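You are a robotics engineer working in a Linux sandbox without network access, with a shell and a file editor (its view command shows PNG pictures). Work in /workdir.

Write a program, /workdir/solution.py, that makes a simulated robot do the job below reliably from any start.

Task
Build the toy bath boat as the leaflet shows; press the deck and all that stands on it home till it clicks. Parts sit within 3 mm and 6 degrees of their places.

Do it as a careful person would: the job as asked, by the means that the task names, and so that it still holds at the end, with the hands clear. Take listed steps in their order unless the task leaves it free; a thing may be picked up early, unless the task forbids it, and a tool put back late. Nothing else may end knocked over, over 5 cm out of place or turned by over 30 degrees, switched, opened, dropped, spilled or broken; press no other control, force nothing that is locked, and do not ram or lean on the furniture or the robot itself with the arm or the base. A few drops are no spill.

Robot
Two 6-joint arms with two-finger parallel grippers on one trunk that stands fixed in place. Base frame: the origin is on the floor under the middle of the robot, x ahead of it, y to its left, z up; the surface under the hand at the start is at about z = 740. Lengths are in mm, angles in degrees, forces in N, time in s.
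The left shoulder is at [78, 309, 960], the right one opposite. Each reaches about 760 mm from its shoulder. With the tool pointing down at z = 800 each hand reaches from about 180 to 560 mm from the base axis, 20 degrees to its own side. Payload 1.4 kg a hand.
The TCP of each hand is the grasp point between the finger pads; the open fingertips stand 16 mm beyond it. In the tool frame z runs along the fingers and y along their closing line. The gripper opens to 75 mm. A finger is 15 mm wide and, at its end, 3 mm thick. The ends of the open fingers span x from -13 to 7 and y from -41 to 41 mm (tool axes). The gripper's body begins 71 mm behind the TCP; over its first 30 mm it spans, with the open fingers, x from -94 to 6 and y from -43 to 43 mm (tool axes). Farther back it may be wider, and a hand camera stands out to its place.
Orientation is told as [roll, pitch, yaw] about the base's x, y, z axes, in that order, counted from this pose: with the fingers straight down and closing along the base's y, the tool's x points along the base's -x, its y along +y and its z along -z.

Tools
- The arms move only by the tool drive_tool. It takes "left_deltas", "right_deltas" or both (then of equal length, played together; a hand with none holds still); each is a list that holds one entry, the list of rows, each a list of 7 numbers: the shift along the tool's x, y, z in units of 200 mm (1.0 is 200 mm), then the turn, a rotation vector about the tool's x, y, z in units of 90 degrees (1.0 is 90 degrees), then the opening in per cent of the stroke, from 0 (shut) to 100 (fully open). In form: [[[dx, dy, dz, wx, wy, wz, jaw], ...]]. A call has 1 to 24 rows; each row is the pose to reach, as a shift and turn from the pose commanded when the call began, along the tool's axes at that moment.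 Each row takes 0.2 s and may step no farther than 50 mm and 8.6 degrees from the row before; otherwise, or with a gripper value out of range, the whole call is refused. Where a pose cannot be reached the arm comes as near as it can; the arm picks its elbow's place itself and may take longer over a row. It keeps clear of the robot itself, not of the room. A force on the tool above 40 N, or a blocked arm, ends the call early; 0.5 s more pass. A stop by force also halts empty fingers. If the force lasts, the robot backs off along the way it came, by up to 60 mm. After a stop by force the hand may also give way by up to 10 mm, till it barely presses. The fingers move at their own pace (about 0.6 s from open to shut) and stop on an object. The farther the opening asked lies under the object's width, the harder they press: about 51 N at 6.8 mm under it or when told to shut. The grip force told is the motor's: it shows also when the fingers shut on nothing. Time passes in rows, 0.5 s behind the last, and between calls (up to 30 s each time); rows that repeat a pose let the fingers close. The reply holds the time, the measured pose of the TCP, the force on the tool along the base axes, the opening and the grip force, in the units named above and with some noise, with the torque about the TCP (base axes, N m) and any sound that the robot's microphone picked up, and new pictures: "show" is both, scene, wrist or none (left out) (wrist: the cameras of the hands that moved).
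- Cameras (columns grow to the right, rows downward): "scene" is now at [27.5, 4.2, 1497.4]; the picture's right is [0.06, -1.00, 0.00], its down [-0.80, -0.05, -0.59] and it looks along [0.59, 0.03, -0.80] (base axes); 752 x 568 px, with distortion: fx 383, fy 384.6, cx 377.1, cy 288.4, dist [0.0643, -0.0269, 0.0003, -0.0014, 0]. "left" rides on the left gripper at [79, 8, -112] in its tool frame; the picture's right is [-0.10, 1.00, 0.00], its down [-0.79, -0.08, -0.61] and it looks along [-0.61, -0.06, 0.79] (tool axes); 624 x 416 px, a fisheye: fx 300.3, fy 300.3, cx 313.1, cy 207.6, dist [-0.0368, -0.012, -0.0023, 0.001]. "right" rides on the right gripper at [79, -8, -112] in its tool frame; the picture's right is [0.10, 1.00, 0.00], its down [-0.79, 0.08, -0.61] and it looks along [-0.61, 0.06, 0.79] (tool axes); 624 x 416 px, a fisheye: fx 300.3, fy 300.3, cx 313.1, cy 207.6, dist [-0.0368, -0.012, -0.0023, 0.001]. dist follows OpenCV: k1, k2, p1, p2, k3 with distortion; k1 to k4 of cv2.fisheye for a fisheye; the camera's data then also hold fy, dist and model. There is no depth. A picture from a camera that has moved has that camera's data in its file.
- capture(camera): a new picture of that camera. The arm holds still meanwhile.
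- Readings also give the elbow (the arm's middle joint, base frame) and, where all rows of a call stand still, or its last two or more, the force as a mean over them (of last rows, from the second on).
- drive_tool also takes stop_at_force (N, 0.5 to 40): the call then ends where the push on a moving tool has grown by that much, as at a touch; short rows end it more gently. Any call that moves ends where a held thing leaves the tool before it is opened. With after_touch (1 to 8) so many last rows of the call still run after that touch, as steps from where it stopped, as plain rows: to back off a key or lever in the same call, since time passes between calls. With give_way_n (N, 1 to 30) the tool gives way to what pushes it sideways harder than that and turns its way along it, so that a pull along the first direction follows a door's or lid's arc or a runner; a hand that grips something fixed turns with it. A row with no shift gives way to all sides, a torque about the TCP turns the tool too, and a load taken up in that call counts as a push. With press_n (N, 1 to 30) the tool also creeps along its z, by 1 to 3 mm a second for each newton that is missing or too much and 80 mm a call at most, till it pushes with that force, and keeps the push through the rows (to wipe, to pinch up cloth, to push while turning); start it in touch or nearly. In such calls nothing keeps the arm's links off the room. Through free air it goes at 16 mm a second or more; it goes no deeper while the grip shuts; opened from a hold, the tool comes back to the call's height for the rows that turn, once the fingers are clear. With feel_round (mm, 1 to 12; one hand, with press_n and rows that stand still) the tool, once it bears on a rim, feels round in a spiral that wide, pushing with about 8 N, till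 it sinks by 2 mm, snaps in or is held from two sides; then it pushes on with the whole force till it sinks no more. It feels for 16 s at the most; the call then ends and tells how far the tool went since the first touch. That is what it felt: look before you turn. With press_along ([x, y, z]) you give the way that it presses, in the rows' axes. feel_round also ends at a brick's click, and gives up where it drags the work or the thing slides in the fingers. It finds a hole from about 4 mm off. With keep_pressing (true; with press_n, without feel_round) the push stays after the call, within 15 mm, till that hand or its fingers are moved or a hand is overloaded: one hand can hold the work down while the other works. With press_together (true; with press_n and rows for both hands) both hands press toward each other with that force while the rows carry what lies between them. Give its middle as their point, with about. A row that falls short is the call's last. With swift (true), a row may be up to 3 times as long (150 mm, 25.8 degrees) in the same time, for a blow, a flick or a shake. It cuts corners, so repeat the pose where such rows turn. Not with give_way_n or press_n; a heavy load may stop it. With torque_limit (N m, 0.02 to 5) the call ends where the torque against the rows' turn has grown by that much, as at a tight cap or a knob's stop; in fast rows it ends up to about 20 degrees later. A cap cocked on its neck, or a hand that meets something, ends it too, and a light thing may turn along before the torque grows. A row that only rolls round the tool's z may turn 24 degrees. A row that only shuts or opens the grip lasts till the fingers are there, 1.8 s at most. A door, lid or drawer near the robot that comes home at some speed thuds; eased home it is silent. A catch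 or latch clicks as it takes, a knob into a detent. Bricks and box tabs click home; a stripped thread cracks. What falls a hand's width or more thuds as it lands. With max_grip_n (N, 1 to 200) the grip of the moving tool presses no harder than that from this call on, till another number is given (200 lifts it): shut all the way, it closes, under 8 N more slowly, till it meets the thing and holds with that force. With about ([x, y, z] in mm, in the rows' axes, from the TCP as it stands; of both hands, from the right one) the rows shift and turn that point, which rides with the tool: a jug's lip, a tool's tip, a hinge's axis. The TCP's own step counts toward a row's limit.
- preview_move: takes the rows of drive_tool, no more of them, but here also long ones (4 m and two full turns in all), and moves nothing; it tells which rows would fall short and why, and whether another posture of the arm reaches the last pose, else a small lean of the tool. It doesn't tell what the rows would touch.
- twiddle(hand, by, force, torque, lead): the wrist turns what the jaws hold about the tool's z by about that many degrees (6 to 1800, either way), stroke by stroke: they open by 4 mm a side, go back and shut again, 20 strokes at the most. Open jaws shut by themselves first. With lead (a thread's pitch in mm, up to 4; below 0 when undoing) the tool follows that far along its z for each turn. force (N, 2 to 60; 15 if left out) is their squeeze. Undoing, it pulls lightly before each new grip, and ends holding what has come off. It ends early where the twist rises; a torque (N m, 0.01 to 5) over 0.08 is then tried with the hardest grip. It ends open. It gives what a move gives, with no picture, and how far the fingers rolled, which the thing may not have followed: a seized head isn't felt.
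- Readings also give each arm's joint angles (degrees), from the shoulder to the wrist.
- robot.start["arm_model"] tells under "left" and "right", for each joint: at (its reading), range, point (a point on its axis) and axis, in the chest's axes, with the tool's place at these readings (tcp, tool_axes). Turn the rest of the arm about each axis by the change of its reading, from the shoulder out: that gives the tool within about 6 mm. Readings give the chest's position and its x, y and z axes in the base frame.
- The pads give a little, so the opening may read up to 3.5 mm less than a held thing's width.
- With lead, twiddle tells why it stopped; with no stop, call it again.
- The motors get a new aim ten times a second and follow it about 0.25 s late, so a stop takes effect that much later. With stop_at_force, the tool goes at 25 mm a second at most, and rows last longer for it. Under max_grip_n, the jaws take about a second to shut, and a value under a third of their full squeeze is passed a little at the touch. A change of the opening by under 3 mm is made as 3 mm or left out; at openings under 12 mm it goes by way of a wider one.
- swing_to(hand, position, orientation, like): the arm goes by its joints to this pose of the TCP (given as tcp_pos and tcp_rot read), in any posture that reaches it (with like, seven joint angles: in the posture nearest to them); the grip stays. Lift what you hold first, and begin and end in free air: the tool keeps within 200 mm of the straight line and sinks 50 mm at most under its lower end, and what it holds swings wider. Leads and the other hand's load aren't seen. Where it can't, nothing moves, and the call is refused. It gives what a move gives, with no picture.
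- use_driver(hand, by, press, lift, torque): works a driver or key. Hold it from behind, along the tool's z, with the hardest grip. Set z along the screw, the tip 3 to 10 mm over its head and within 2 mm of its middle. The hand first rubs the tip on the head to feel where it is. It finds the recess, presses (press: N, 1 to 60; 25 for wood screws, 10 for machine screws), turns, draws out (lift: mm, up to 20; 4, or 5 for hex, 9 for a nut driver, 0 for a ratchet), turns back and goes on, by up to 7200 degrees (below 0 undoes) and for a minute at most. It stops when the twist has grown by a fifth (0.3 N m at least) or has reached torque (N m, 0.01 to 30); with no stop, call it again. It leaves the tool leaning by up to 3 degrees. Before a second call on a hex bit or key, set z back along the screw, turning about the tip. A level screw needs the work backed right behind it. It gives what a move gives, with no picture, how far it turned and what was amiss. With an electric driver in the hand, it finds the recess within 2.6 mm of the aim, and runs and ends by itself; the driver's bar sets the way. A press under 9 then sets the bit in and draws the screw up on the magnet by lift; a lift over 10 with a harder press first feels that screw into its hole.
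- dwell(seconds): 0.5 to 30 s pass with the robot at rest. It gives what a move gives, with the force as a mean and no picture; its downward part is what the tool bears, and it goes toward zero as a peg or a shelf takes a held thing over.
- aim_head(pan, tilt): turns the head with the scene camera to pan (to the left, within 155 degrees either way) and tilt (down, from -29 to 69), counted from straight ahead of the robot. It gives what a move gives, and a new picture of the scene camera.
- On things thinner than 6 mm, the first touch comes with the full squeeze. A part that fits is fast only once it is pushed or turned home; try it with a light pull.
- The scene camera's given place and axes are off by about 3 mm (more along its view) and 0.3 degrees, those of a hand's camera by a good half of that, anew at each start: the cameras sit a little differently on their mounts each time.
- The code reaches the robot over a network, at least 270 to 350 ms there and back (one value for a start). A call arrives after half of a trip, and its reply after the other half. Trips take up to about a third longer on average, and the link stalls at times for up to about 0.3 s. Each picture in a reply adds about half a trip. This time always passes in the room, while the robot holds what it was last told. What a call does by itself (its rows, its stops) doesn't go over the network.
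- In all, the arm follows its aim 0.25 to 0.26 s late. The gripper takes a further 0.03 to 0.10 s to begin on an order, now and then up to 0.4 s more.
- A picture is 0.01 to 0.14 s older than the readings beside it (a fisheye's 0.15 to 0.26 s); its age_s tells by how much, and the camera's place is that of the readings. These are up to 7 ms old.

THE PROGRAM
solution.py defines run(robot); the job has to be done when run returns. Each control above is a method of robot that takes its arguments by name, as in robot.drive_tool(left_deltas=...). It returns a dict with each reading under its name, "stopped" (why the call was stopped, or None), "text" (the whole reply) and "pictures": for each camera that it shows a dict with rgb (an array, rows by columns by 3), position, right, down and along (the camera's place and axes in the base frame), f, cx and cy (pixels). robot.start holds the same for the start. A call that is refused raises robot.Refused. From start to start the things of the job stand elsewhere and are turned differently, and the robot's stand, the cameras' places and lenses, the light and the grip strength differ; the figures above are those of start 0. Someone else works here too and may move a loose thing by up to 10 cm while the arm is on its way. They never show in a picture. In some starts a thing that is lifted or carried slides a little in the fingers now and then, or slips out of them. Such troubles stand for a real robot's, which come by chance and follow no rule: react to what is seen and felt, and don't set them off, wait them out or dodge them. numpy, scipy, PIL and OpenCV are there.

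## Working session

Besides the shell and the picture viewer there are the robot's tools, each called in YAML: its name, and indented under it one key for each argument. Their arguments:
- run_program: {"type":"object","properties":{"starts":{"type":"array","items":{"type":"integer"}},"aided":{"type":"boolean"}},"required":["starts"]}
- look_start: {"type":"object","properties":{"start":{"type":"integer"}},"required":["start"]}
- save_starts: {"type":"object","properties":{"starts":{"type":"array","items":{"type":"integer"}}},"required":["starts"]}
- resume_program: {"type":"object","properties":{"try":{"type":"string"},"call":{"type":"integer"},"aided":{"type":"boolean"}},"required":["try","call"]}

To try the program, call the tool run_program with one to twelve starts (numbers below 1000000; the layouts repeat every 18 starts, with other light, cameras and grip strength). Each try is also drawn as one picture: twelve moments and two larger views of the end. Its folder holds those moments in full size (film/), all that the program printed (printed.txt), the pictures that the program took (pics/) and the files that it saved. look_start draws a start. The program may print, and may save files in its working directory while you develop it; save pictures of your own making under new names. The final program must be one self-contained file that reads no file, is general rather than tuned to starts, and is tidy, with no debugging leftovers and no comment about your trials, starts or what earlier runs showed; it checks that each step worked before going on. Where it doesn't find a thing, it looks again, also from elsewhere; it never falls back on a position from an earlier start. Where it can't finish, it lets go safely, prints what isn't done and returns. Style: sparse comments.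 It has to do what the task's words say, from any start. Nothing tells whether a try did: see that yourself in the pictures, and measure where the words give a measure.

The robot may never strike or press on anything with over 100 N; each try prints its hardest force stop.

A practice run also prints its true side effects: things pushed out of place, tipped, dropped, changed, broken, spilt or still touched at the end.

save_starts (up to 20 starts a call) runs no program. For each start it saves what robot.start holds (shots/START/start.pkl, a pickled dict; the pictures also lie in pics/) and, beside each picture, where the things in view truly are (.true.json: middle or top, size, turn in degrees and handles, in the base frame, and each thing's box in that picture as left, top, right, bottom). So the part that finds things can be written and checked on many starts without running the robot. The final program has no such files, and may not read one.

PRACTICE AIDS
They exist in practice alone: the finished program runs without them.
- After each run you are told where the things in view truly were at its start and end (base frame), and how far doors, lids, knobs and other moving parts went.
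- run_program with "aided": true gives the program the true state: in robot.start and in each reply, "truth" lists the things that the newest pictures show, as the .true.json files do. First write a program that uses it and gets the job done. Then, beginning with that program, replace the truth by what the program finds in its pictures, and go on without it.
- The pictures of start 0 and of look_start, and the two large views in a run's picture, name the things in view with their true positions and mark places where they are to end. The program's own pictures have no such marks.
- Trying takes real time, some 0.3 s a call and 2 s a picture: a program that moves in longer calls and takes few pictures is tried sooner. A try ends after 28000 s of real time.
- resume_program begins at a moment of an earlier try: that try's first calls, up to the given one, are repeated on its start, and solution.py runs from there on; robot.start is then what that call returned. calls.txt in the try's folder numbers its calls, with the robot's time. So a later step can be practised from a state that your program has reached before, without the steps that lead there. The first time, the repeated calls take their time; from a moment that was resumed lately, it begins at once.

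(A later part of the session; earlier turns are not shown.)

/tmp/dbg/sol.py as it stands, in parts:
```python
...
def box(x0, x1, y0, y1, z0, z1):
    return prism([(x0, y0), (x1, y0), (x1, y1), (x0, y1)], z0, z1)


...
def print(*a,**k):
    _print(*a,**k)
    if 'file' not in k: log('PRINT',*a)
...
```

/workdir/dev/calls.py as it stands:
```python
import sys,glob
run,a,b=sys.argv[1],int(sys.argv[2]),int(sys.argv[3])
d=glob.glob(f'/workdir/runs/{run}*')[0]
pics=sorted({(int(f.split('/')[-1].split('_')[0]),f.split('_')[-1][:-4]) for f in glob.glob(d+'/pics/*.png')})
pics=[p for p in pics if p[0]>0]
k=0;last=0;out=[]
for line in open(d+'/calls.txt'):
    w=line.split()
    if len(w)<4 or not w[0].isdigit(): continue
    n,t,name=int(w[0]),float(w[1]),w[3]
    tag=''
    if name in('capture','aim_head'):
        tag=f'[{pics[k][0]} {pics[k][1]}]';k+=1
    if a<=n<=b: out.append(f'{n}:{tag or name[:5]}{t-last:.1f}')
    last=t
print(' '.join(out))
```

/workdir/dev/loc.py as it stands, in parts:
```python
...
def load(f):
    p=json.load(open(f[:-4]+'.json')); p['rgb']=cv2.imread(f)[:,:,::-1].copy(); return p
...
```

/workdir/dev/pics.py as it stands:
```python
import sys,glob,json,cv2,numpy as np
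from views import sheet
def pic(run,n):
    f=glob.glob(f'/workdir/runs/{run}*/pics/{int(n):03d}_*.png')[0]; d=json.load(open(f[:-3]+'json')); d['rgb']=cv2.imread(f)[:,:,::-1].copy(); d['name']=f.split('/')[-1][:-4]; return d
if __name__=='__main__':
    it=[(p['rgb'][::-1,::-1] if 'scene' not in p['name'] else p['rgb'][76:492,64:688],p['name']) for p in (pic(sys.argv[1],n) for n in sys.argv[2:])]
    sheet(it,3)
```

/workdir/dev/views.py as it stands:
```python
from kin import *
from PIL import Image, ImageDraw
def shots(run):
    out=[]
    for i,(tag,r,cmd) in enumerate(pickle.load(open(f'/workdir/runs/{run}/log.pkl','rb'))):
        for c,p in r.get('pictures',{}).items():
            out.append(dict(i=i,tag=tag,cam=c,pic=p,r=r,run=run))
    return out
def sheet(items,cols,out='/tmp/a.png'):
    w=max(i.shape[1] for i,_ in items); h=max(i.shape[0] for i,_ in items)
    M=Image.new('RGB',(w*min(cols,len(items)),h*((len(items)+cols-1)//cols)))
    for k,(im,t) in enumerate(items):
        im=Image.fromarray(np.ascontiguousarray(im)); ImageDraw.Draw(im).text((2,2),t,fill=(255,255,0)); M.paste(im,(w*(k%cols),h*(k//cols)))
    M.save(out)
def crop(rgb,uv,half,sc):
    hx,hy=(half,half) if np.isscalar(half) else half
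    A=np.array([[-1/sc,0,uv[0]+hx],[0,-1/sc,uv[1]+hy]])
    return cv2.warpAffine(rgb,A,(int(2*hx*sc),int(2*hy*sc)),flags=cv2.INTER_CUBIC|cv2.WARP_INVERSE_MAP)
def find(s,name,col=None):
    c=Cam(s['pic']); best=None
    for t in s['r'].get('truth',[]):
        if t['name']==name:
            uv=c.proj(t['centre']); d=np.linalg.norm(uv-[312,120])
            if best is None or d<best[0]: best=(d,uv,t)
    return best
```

View /tmp/a.png

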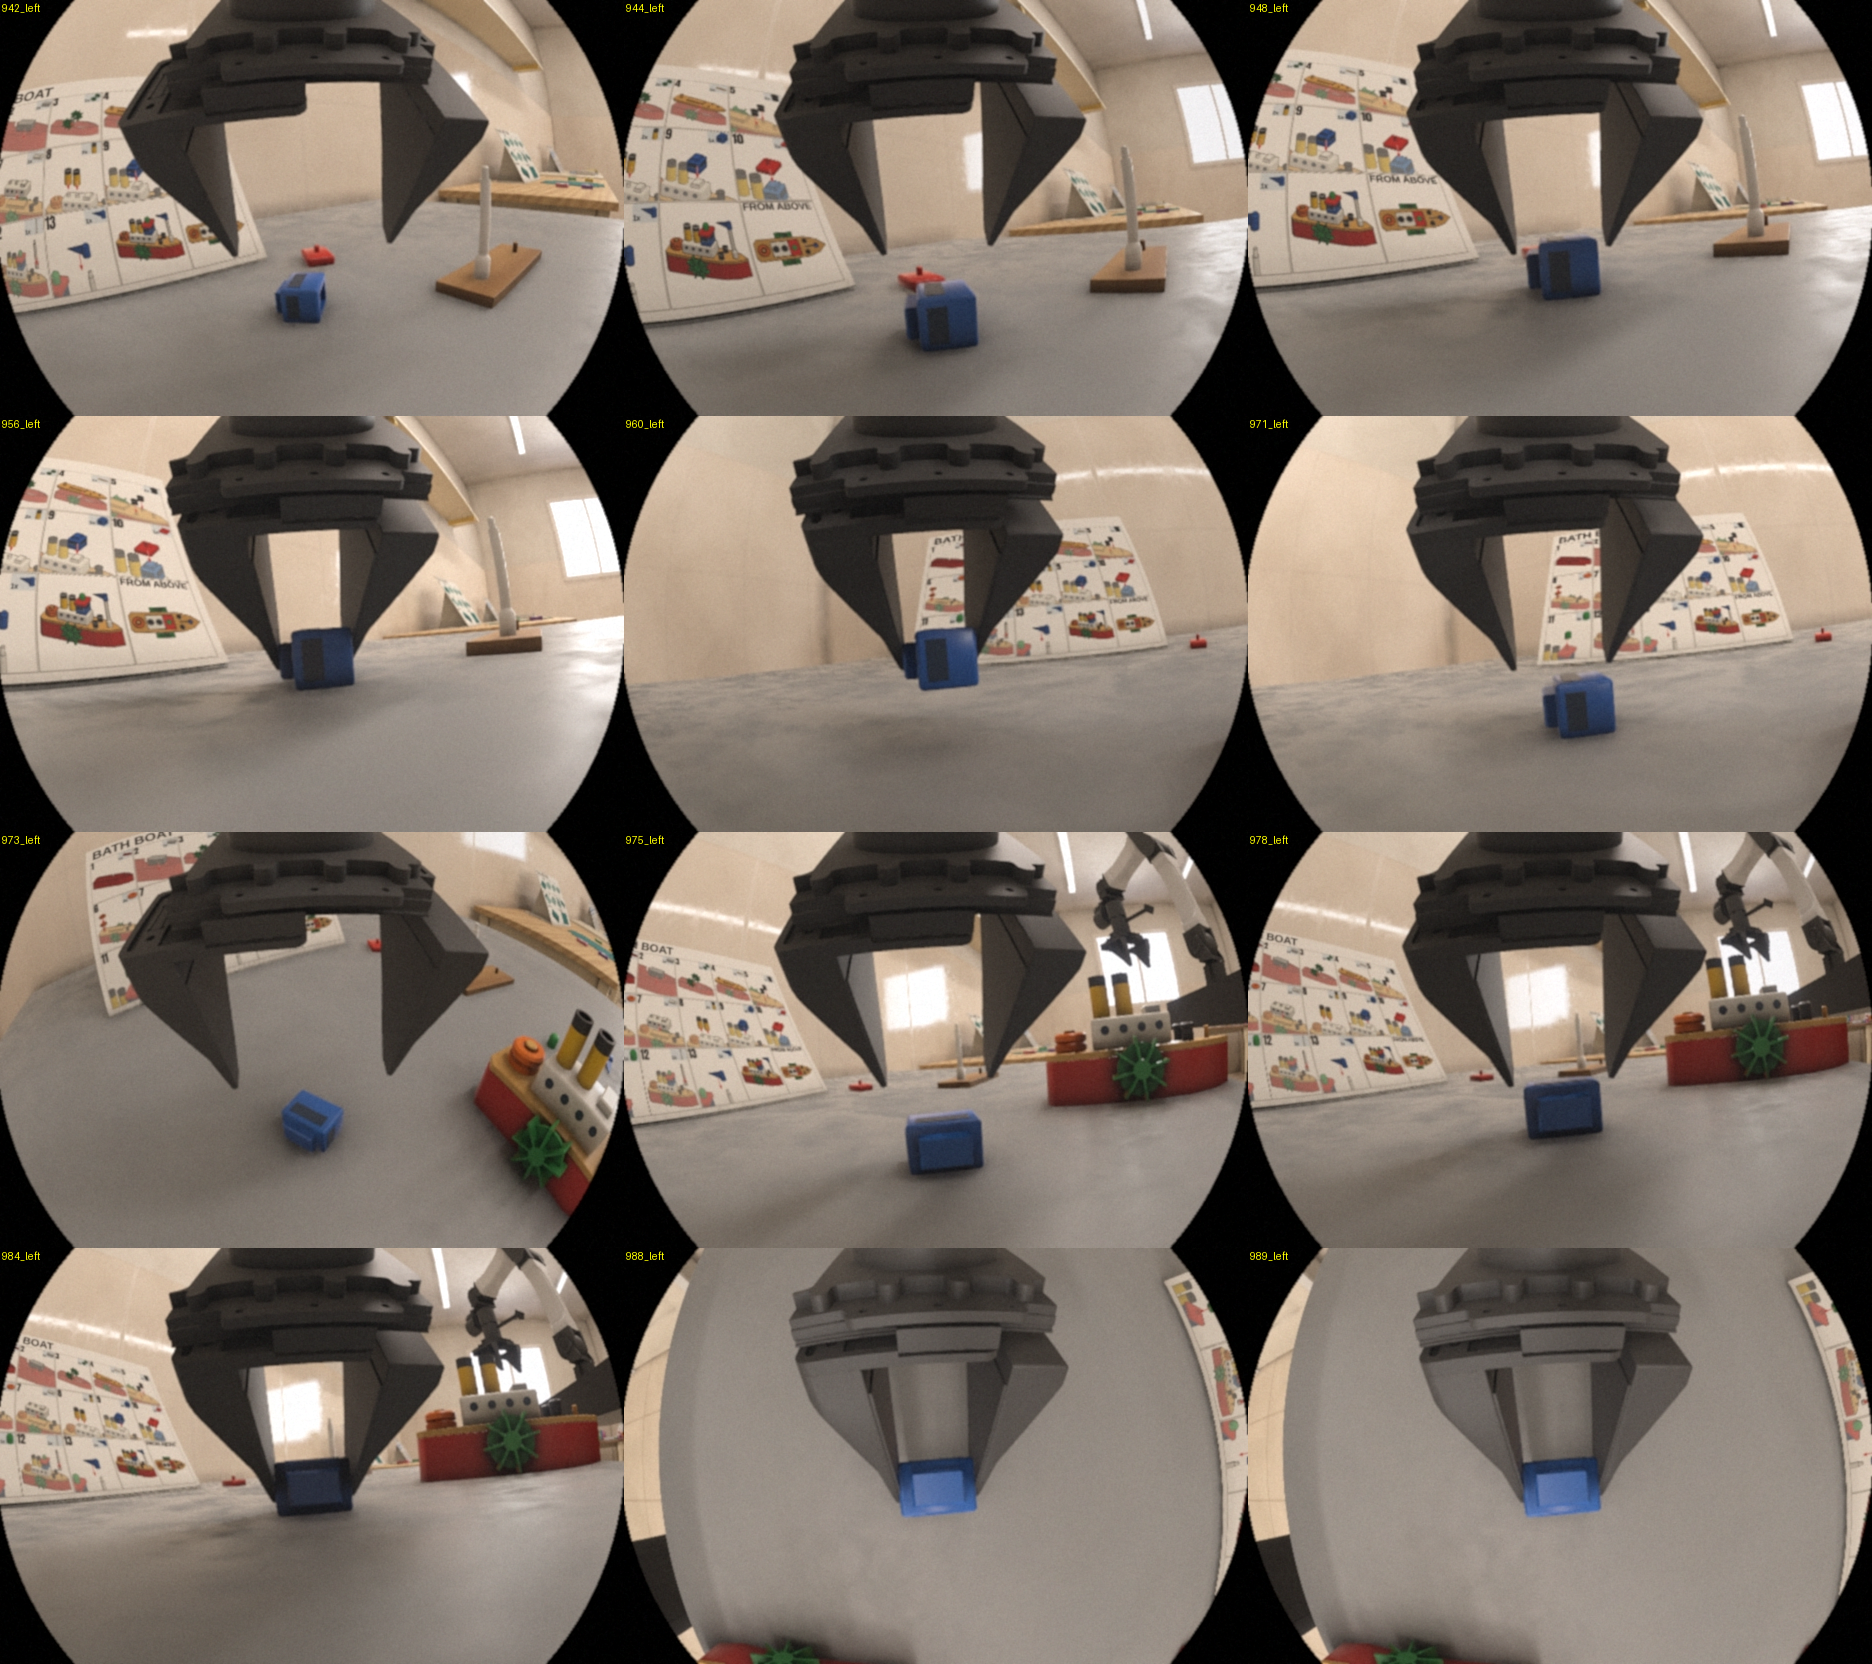

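```bash
cd /workdir/dev; cat > crops.py <<'E'
import sys
from pics import *
def crops(run,ns,box=(192,150,432,400),k=2,cols=4):
    ims=[]
    for n in ns:
        p=pic(run,n); im=cv2.resize(p['rgb'][::-1,::-1][box[1]:box[3],box[0]:box[2]],None,fx=k,fy=k,interpolation=cv2.INTER_CUBIC); cv2.putText(im,p['name'],(2,14),0,.5,(255,255,0),1); ims.append(im)
    while len(ims)%cols: ims.append(ims[0]*0)
    cv2.imwrite('/tmp/a.png',np.vstack([np.hstack(ims[i:i+cols]) for i in range(0,len(ims),cols)])[:,:,::-1])
if __name__=='__main__': crops(sys.argv[1],sys.argv[2:])
E
python crops.py 034_start249 1002 1004 1006 1009 1019 1024 1029 1044
```

```text
(no output)
```

View /tmp/a.png

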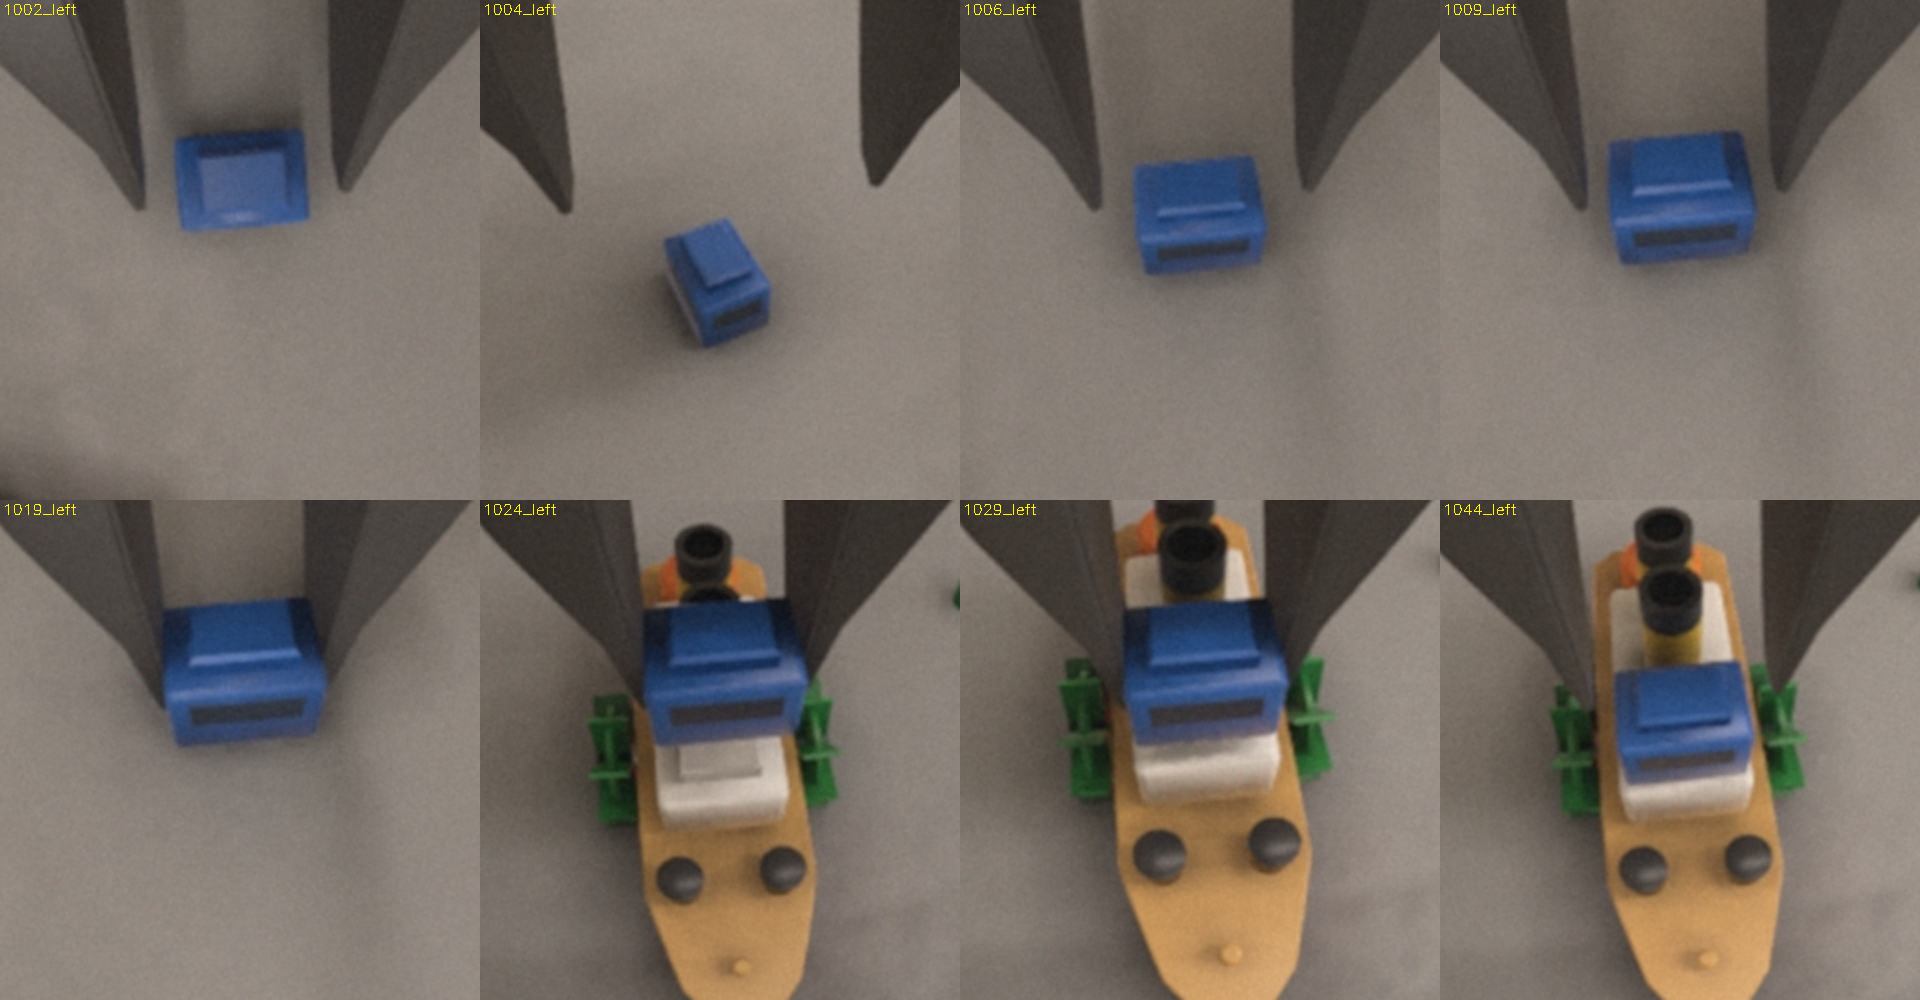

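```bash
cd /workdir/dev; cat > t55.py <<'E'
import sys,glob,cv2,numpy as np
def blue(f):
    im=cv2.imread(f)[::-1,::-1]; h=cv2.cvtColor(im,cv2.COLOR_BGR2HSV); m=((np.abs(h[...,0].astype(int)-111)<9)&(h[...,1]>110)).astype(np.uint8)
    m=cv2.morphologyEx(m,cv2.MORPH_CLOSE,np.ones((9,9),np.uint8))
    n,_,st,c=cv2.connectedComponentsWithStats(m)
    if n<2: return None
    k=1+st[1:,4].argmax()
    if st[k,4]<1300: return None
    x,y=c[k]; return cv2.resize(cv2.getRectSubPix(np.ascontiguousarray(im),(110,110),(x,y)),(176,176),interpolation=cv2.INTER_CUBIC)
rows=[]
for run in sys.argv[1:]:
    fs=sorted([f for f in glob.glob(f'/workdir/runs/{run}*/pics/*.png') if 'scene' not in f],key=lambda f:int(f.split('/')[-1].split('_')[0]))
    ims=[]
    for f in fs[len(fs)//2:]:
        b=blue(f)
        if b is not None: cv2.putText(b,f.split('/')[-1][:-4],(2,12),0,.4,(0,255,255),1); ims.append(b)
    ims=(ims+[np.zeros((176,176,3),np.uint8)]*20)[:20]
    rows+=[np.hstack(ims[:10]),np.hstack(ims[10:])]
cv2.imwrite('/tmp/a.png',np.vstack(rows))
E
python t55.py 033_start231 027_start213 034_start246 034_start236
```

```text
(no output)
```

View /tmp/a.png

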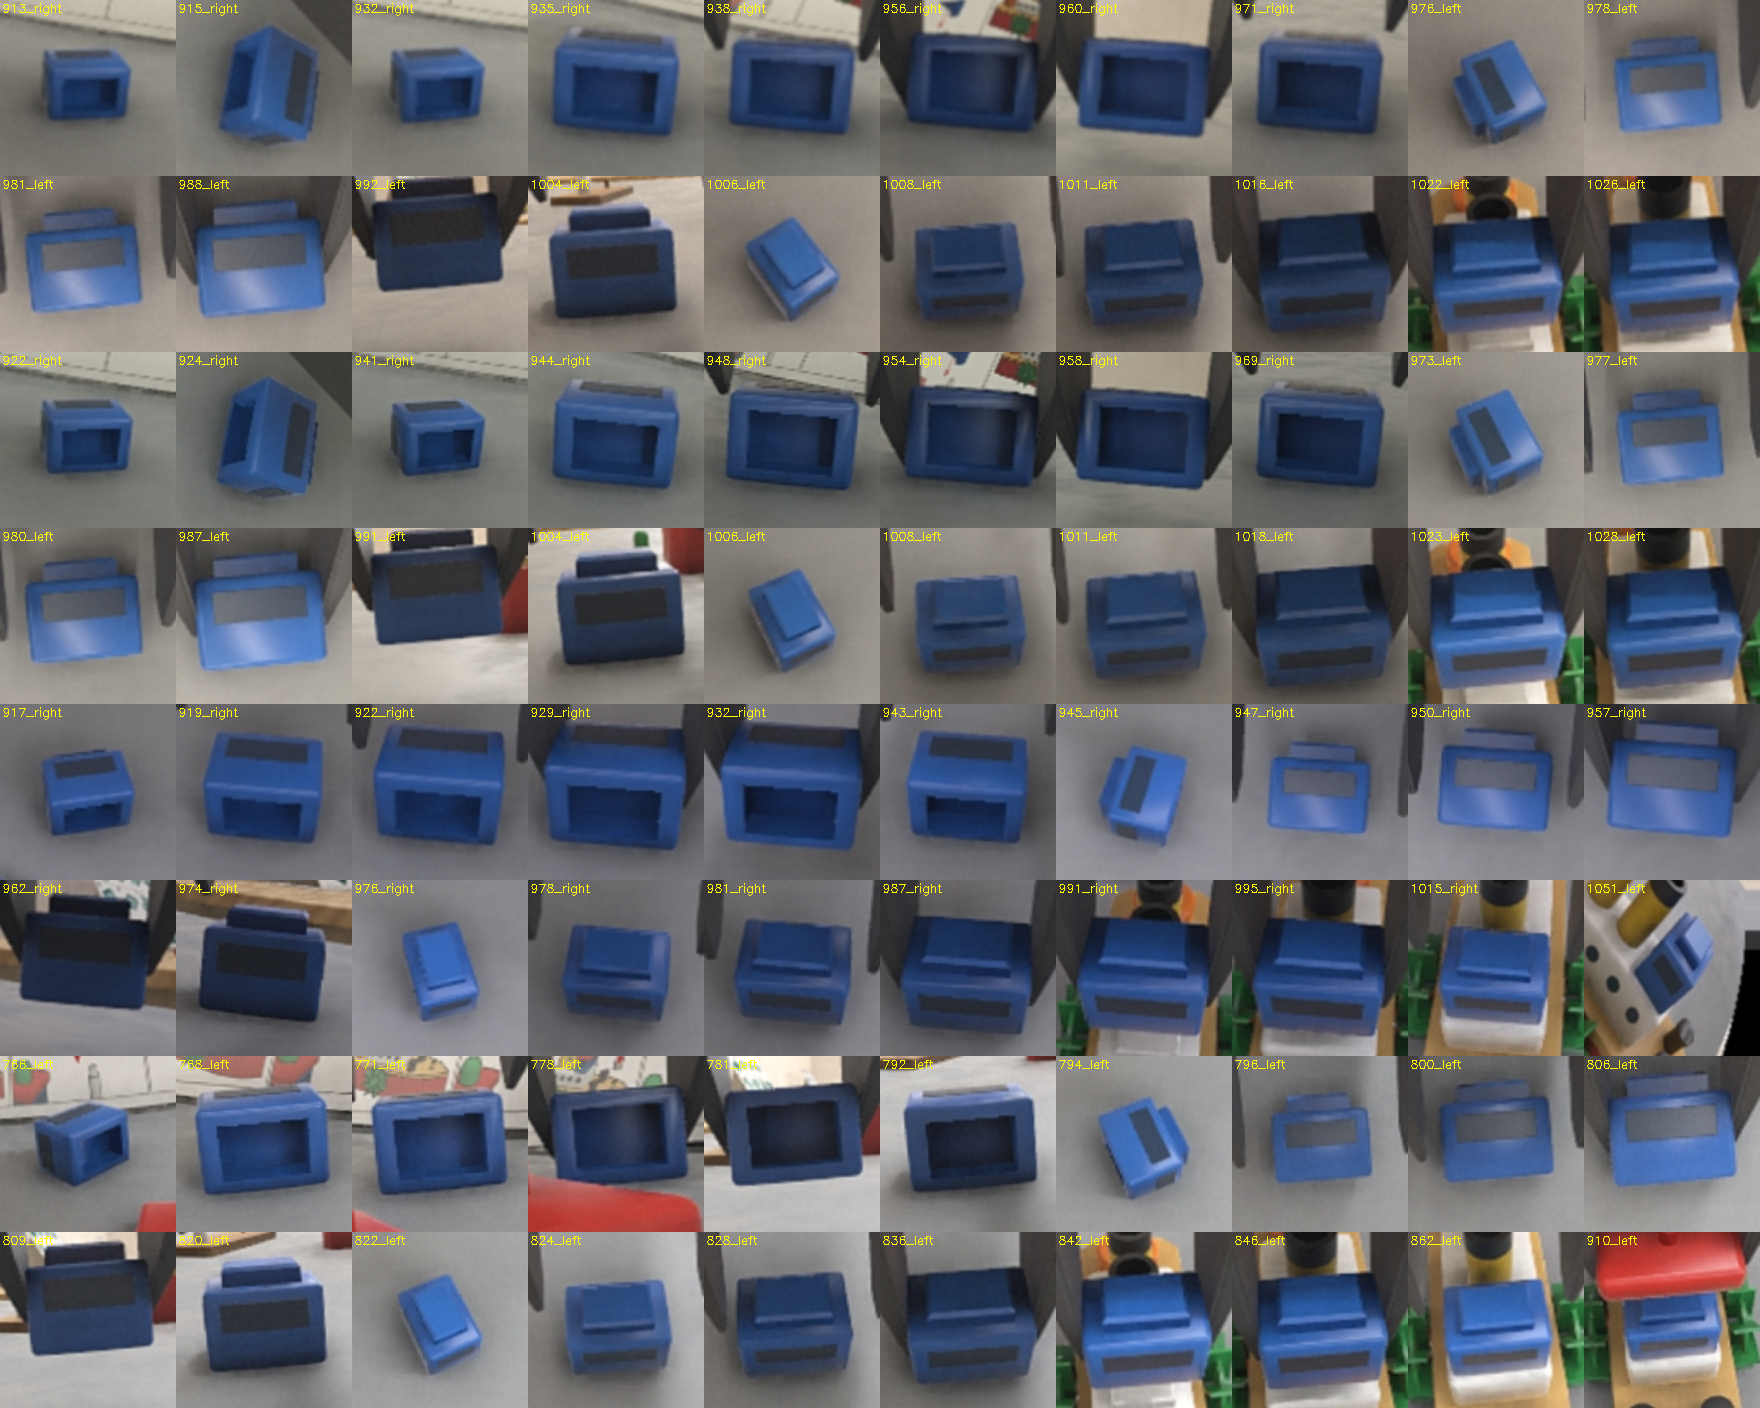

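```bash
cd /workdir/dev; python - <<'E'
from pics import *
for n in (984,1002,1004,1006,1009,1019,1044):
    p=pic('034_start249',n); print(n,np.round(p['position']),'image-up(flipped)=',np.round(p['down'],2),'along',np.round(p['along'],2))
E
ls ../runs/016_start10 | head; ls ../runs/016_start10/pics | wc -l; python t55.py 016_start10 034_start249
```

```text
984 [405. 286. 766.] image-up(flipped)= [-0.17  0.03  0.99] along [ 0.43 -0.9   0.1 ]
1002 [449. 167. 934.] image-up(flipped)= [0.09 0.99 0.04] along [ 0.13  0.02 -0.99]
1004 [350. 203. 924.] image-up(flipped)= [ 0.5  -0.25  0.83] along [ 0.75 -0.36 -0.56]
1006 [453.  71. 918.] image-up(flipped)= [0.07 0.81 0.59] along [ 0.13  0.58 -0.81]
1009 [455.  75. 899.] image-up(flipped)= [0.06 0.81 0.59] along [ 0.12  0.58 -0.81]
1019 [455.  77. 883.] image-up(flipped)= [0.07 0.81 0.58] along [ 0.12  0.57 -0.81]
1044 [240.   4. 982.] image-up(flipped)= [ 0.77 -0.11  0.63] along [ 0.61 -0.16 -0.77]
calls.txt
film
film.png
log.txt
ov
pics
printed.txt
solution.py
486
```

View /tmp/a.png

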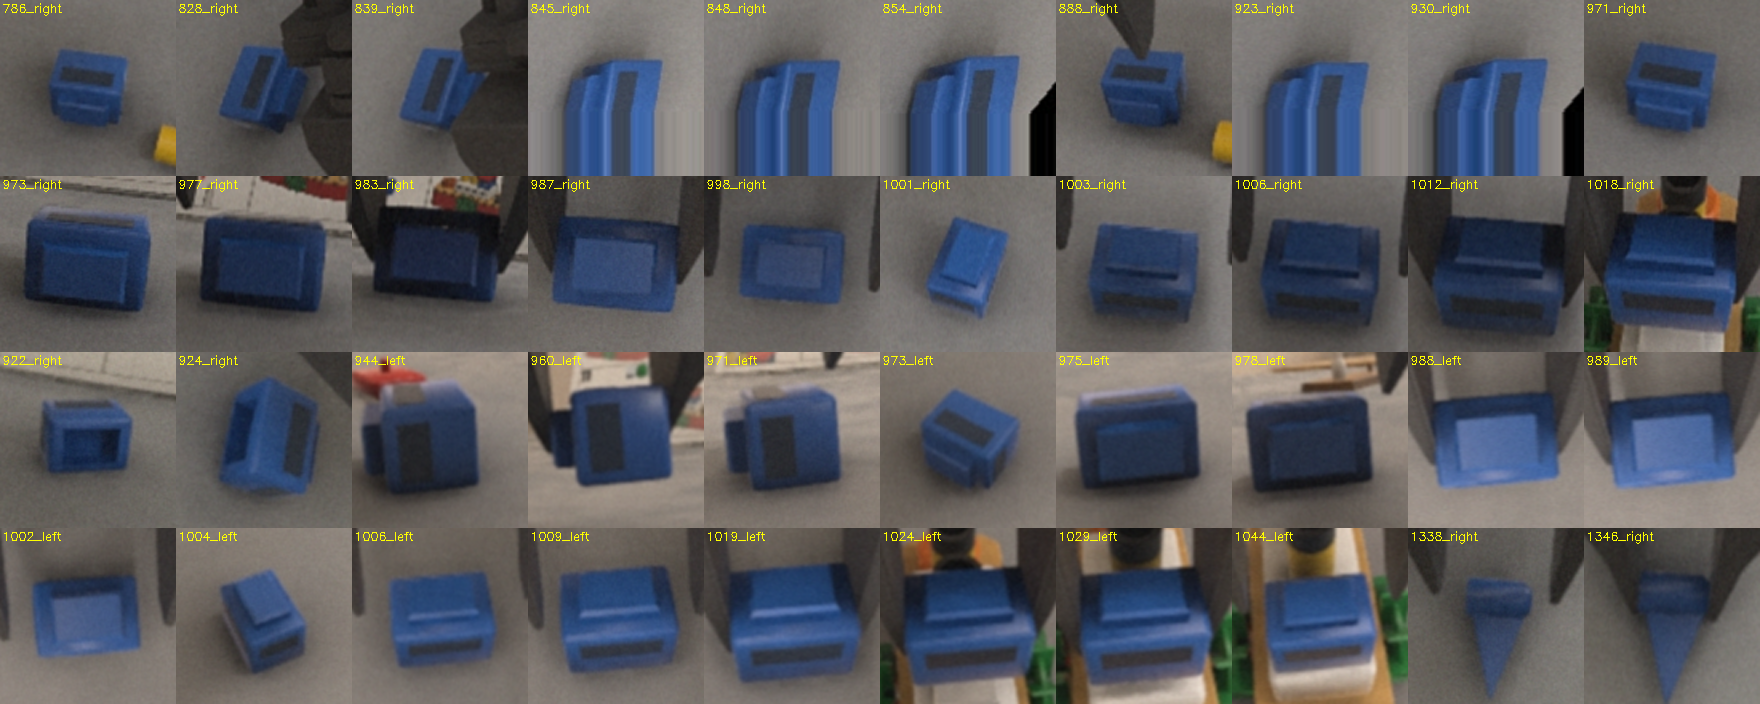

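```bash
cd /workdir; python - <<'E'
import json
t=json.load(open('shots/0/pics/000_scene.true.json'))
print([k for k in t])
for x in t['things']:
    if any(w in x['name'] for w in('wheelh','roof','cabin')): print(x)
E
cd dev; python - <<'E'
from pics import *
ims=[]
for n,box in ((944,(0,90,240,330)),(948,(0,70,240,310)),(956,(0,50,240,290))):
    p=pic('034_start249',n); ims.append(cv2.resize(p['rgb'][::-1,::-1][box[1]:box[3],box[0]:box[2]],None,fx=2.6,fy=2.6,interpolation=cv2.INTER_CUBIC))
cv2.imwrite('/tmp/a.png',np.hstack(ims)[:,:,::-1])
E
```

```text
['time_s', 'things']
{'name': 'white cabin', 'centre': [578.0, -5.0, 758.0], 'size': [80.0, 40.0, 36.0], 'yaw': -112.0, 'tilt': 0, 'foot_top_z': [740.0, 776.0], 'box': [375, 273, 411, 301]}
{'name': 'blue wheelhouse', 'centre': [379.0, -94.0, 753.0], 'size': [26.0, 36.0, 32.0], 'yaw': 20.0, 'tilt': 90, 'foot_top_z': [740.0, 766.0], 'box': [422, 355, 444, 376]}
{'name': 'red roof', 'centre': [459.0, -115.0, 749.0], 'size': [30.0, 44.0, 19.0], 'yaw': -25.0, 'tilt': 0, 'foot_top_z': [740.0, 759.0], 'box': [428, 324, 452, 343]}
```

View /tmp/a.png

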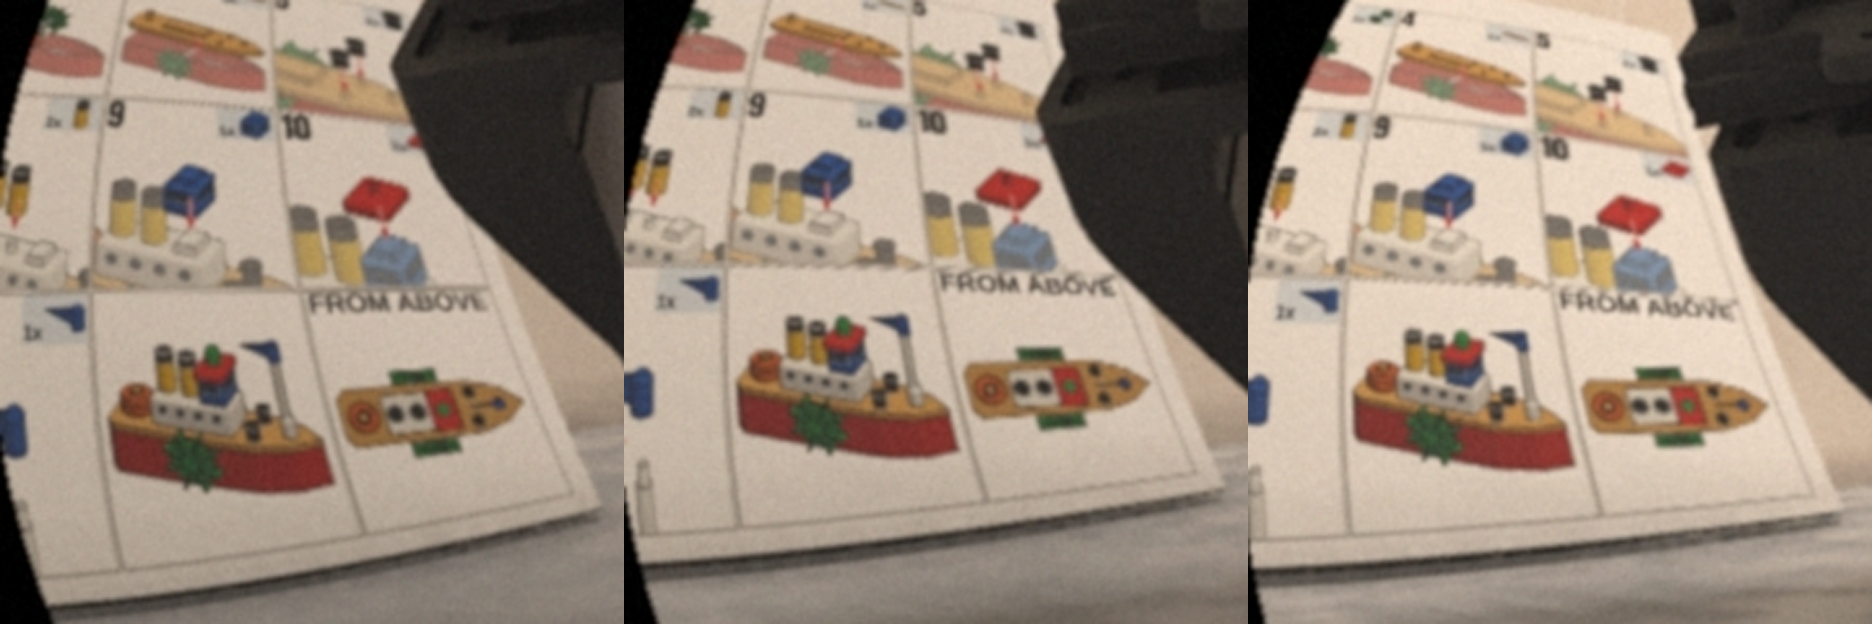

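```bash
cd /workdir; head -5 runs/034_start241/calls.txt; grep -n -i "stop\|left the tool" runs/034_start241/calls.txt | head; cat > dev/t56.py <<'E'
import sys,glob,cv2,numpy as np
run=sys.argv[1]
fs=sorted(glob.glob(f'/workdir/runs/{run}*/pics/*.png'),key=lambda f:int(f.split('/')[-1].split('_')[0]))
print(' '.join(f.split('/')[-1][:-4].replace('_scene','S').replace('_left','l').replace('_right','r') for f in fs))
E
python dev/t56.py 034_start241; python dev/t56.py 034_start237
```

```text
1 0.2 s capture
2 0.7 s capture
3 2.4 s aim_head
4 5.8 s drive_tool
5 10.6 s drive_tool
000S 000l 000r 001l 002r 003S 007S 008l 012l 013r 017r 021S 025l 029S 033l 036l 039l 045l 049l 064l 066l 069l 073l 080l 084l 097l 099l 102l 104l 113l 118l 129l 133l 138r 141r 148r 153r 165r 167r 173l 176l 183l 191S 194l 198S 201r 207l 210l 217l 220l 232l 234l 237S 240l 242l 245l 251l 256l 260l 284l 288S 290l 292l 295l 300l 306l 311l 331l 351l 355S 358r 360r 364r 372r 376r 388r 390r 395l 399l 405l 409l 411l 417l 429l 456l 459S 462l 464l 468l 475l 481l 485l 502l 505S 507l 509l 512l 517l 521l 525l 548l 551S 553l 555l 559l 565l 569l 574l 598l 601S 603l 605l 609l 615l 618l 630l 632l 635l 638l 645l 650l 654l 675l 678S 680r 682r 685r 693r 696r 707r 709r 711r 715r 722r 727r 731r 752r 756S 758r 761r 765r 772r 775r 787r 789r 791r 796r 802r 806r 812r 832r 835S 837r 839r 842r 849r 852r 861r 863r 865r 868r 877r 882r 896r 898r 900r 903r 909r 914r 919r 942r 945S 947l 949l 952l 960l 965l 969l 986l 989S 991r 993r 997r 1005r 1010r 1014r 1030r 1033S 1035r 1037r 1040r 1049r 1054r 1059r 1076r 1079S 1081r 1084r 1088r 1095r 1100r 1104r 1126r 1130S 1132r 1134r 1138r 1155S 1157r 1159r 1161r 1176r 1179r 1190r 1192r 1194r 1196r 1203r 1207r 1211r 1234r
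000S 000l 000r 001l 002r 003S 009S 010l 014l 015r 019r 023S 025l 028S 032l 039r 043r 054r 058r 071r 074r 080l 083l 090l 093l 106l 108l 112S 114l 116l 121l 127l 131l 145l 148l 150l 152l 156l 162l 168l 173l 194l 197S 199l 201l 204l 212l 216l 222l 236l 262l 265S 268l 270l 273l 281l 285l 287l 293l 308l 331l 335S 337l 339l 342l 348l 355l 359l 377l 380S 382l 384l 387l 396l 402l 408l 424l 428S 430l 432l 436l 443l 446l 458l 460l 462l 465l 471l 476l 482l 511l 514S 516l 518l 521l 527l 532l 536l 556l 559S 561r 563r 565r 571r 575r 580r 601r 605r 623r 627S 630r 632r 635r 641r 645r 656r 658r 660r 662r 668r 671r 680r 688r 691S 693r 695r 698r 704r 708r 712r 734r 737S 739l 741l 757S 759l 761l 777S 779l 781l 800S 802l 804l 819S 821l 824l 827l 842l 847l 857l 859l 861l 865l 877l 881l 891l 894l 896l 899l 904l 908l 914l 935l 938S 940r 944l 948l 953l 958l 968l 970l 972l 975l 982l 987l 991l 1010l 1014l 1036l 1039S 1041l 1043l 1046l 1053l 1056l 1066l 1068l 1070l 1073l 1079l 1083l 1087l 1110l 1113S 1115r 1117r 1120r 1129r 1134r 1138r 1153r 1156S 1158r 1160r 1163r 1171r 1174r 1185r 1187r 1192l 1195l 1201l 1205l 1209l 1224l 1227S 1229r 1231r 1234r 1246r 1249r 1259r 1261r 1263r 1265r 1274r 1278r 1282r 1305r
```

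```bash
cd /workdir/dev; python crops.py 034_start241 1132 1134 1138 1157 1159 1161 1176 1179; cp /tmp/a.png /tmp/b.png; python crops.py 034_start237 630 635 641 645 656 658 660 662 668 671 680 688; cp /tmp/a.png /tmp/c.png; python calls.py 034_start241 1070 1110;  python calls.py 034_start237 595 660
```

```text
1070:[1126 right]0.3 1071:drive6.5 1072:drive2.8 1073:[1130 scene]0.3 1074:drive4.8 1075:[1132 right]0.2 1076:drive7.4 1077:[1134 right]0.3 1078:drive1.5 1079:drive1.0 1080:drive1.0 1081:[1138 right]0.3 1082:drive1.6 1083:drive1.0 1084:drive1.0 1085:drive1.2 1086:drive1.0 1087:drive1.0 1088:drive1.0 1089:drive1.0 1090:drive1.0 1091:drive2.0 1092:drive1.6 1093:drive1.4 1094:drive1.6 1095:swing1.1 1096:drive5.7 1097:drive2.6 1098:[1155 scene]0.3 1099:drive5.3 1100:[1157 right]0.3 1101:drive6.9 1102:[1159 right]0.3 1103:drive1.9 1104:[1161 right]0.3 1105:drive1.7 1106:drive1.2 1107:drive1.0 1108:drive1.0 1109:drive1.0 1110:drive1.0
595:drive2.0 596:drive1.1 597:drive1.0 598:drive1.0 599:drive1.1 600:drive1.0 601:drive1.0 602:drive1.2 603:drive2.2 604:drive1.9 605:[656 right]0.3 606:drive4.2 607:[658 right]0.4 608:drive5.7 609:[660 right]0.4 610:drive1.6 611:[662 right]0.4 612:drive1.9 613:drive1.1 614:drive1.0 615:drive1.7 616:drive1.4 617:[668 right]0.4 618:drive2.1 619:drive4.1 620:[671 right]0.3 621:drive2.3 622:drive1.0 623:drive1.0 624:drive1.0 625:drive1.1 626:drive1.9 627:drive1.7 628:[680 right]0.5 629:drive2.3 630:drive1.1 631:drive1.0 632:drive1.0 633:drive1.1 634:drive1.7 635:drive2.0 636:[688 right]0.5 637:drive6.2 638:drive2.8 639:[691 scene]0.3 640:drive6.1 641:[693 right]0.4 642:drive3.9 643:[695 right]0.3 644:drive1.8 645:drive1.1 646:[698 right]0.3 647:drive2.1 648:drive1.0 649:drive1.1 650:drive1.6 651:drive1.5 652:[704 right]0.3 653:drive2.3 654:drive4.7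 655:drive1.1 656:[708 right]0.3 657:drive1.6 658:drive1.7 659:drive1.1 660:[712 right]0.3
```

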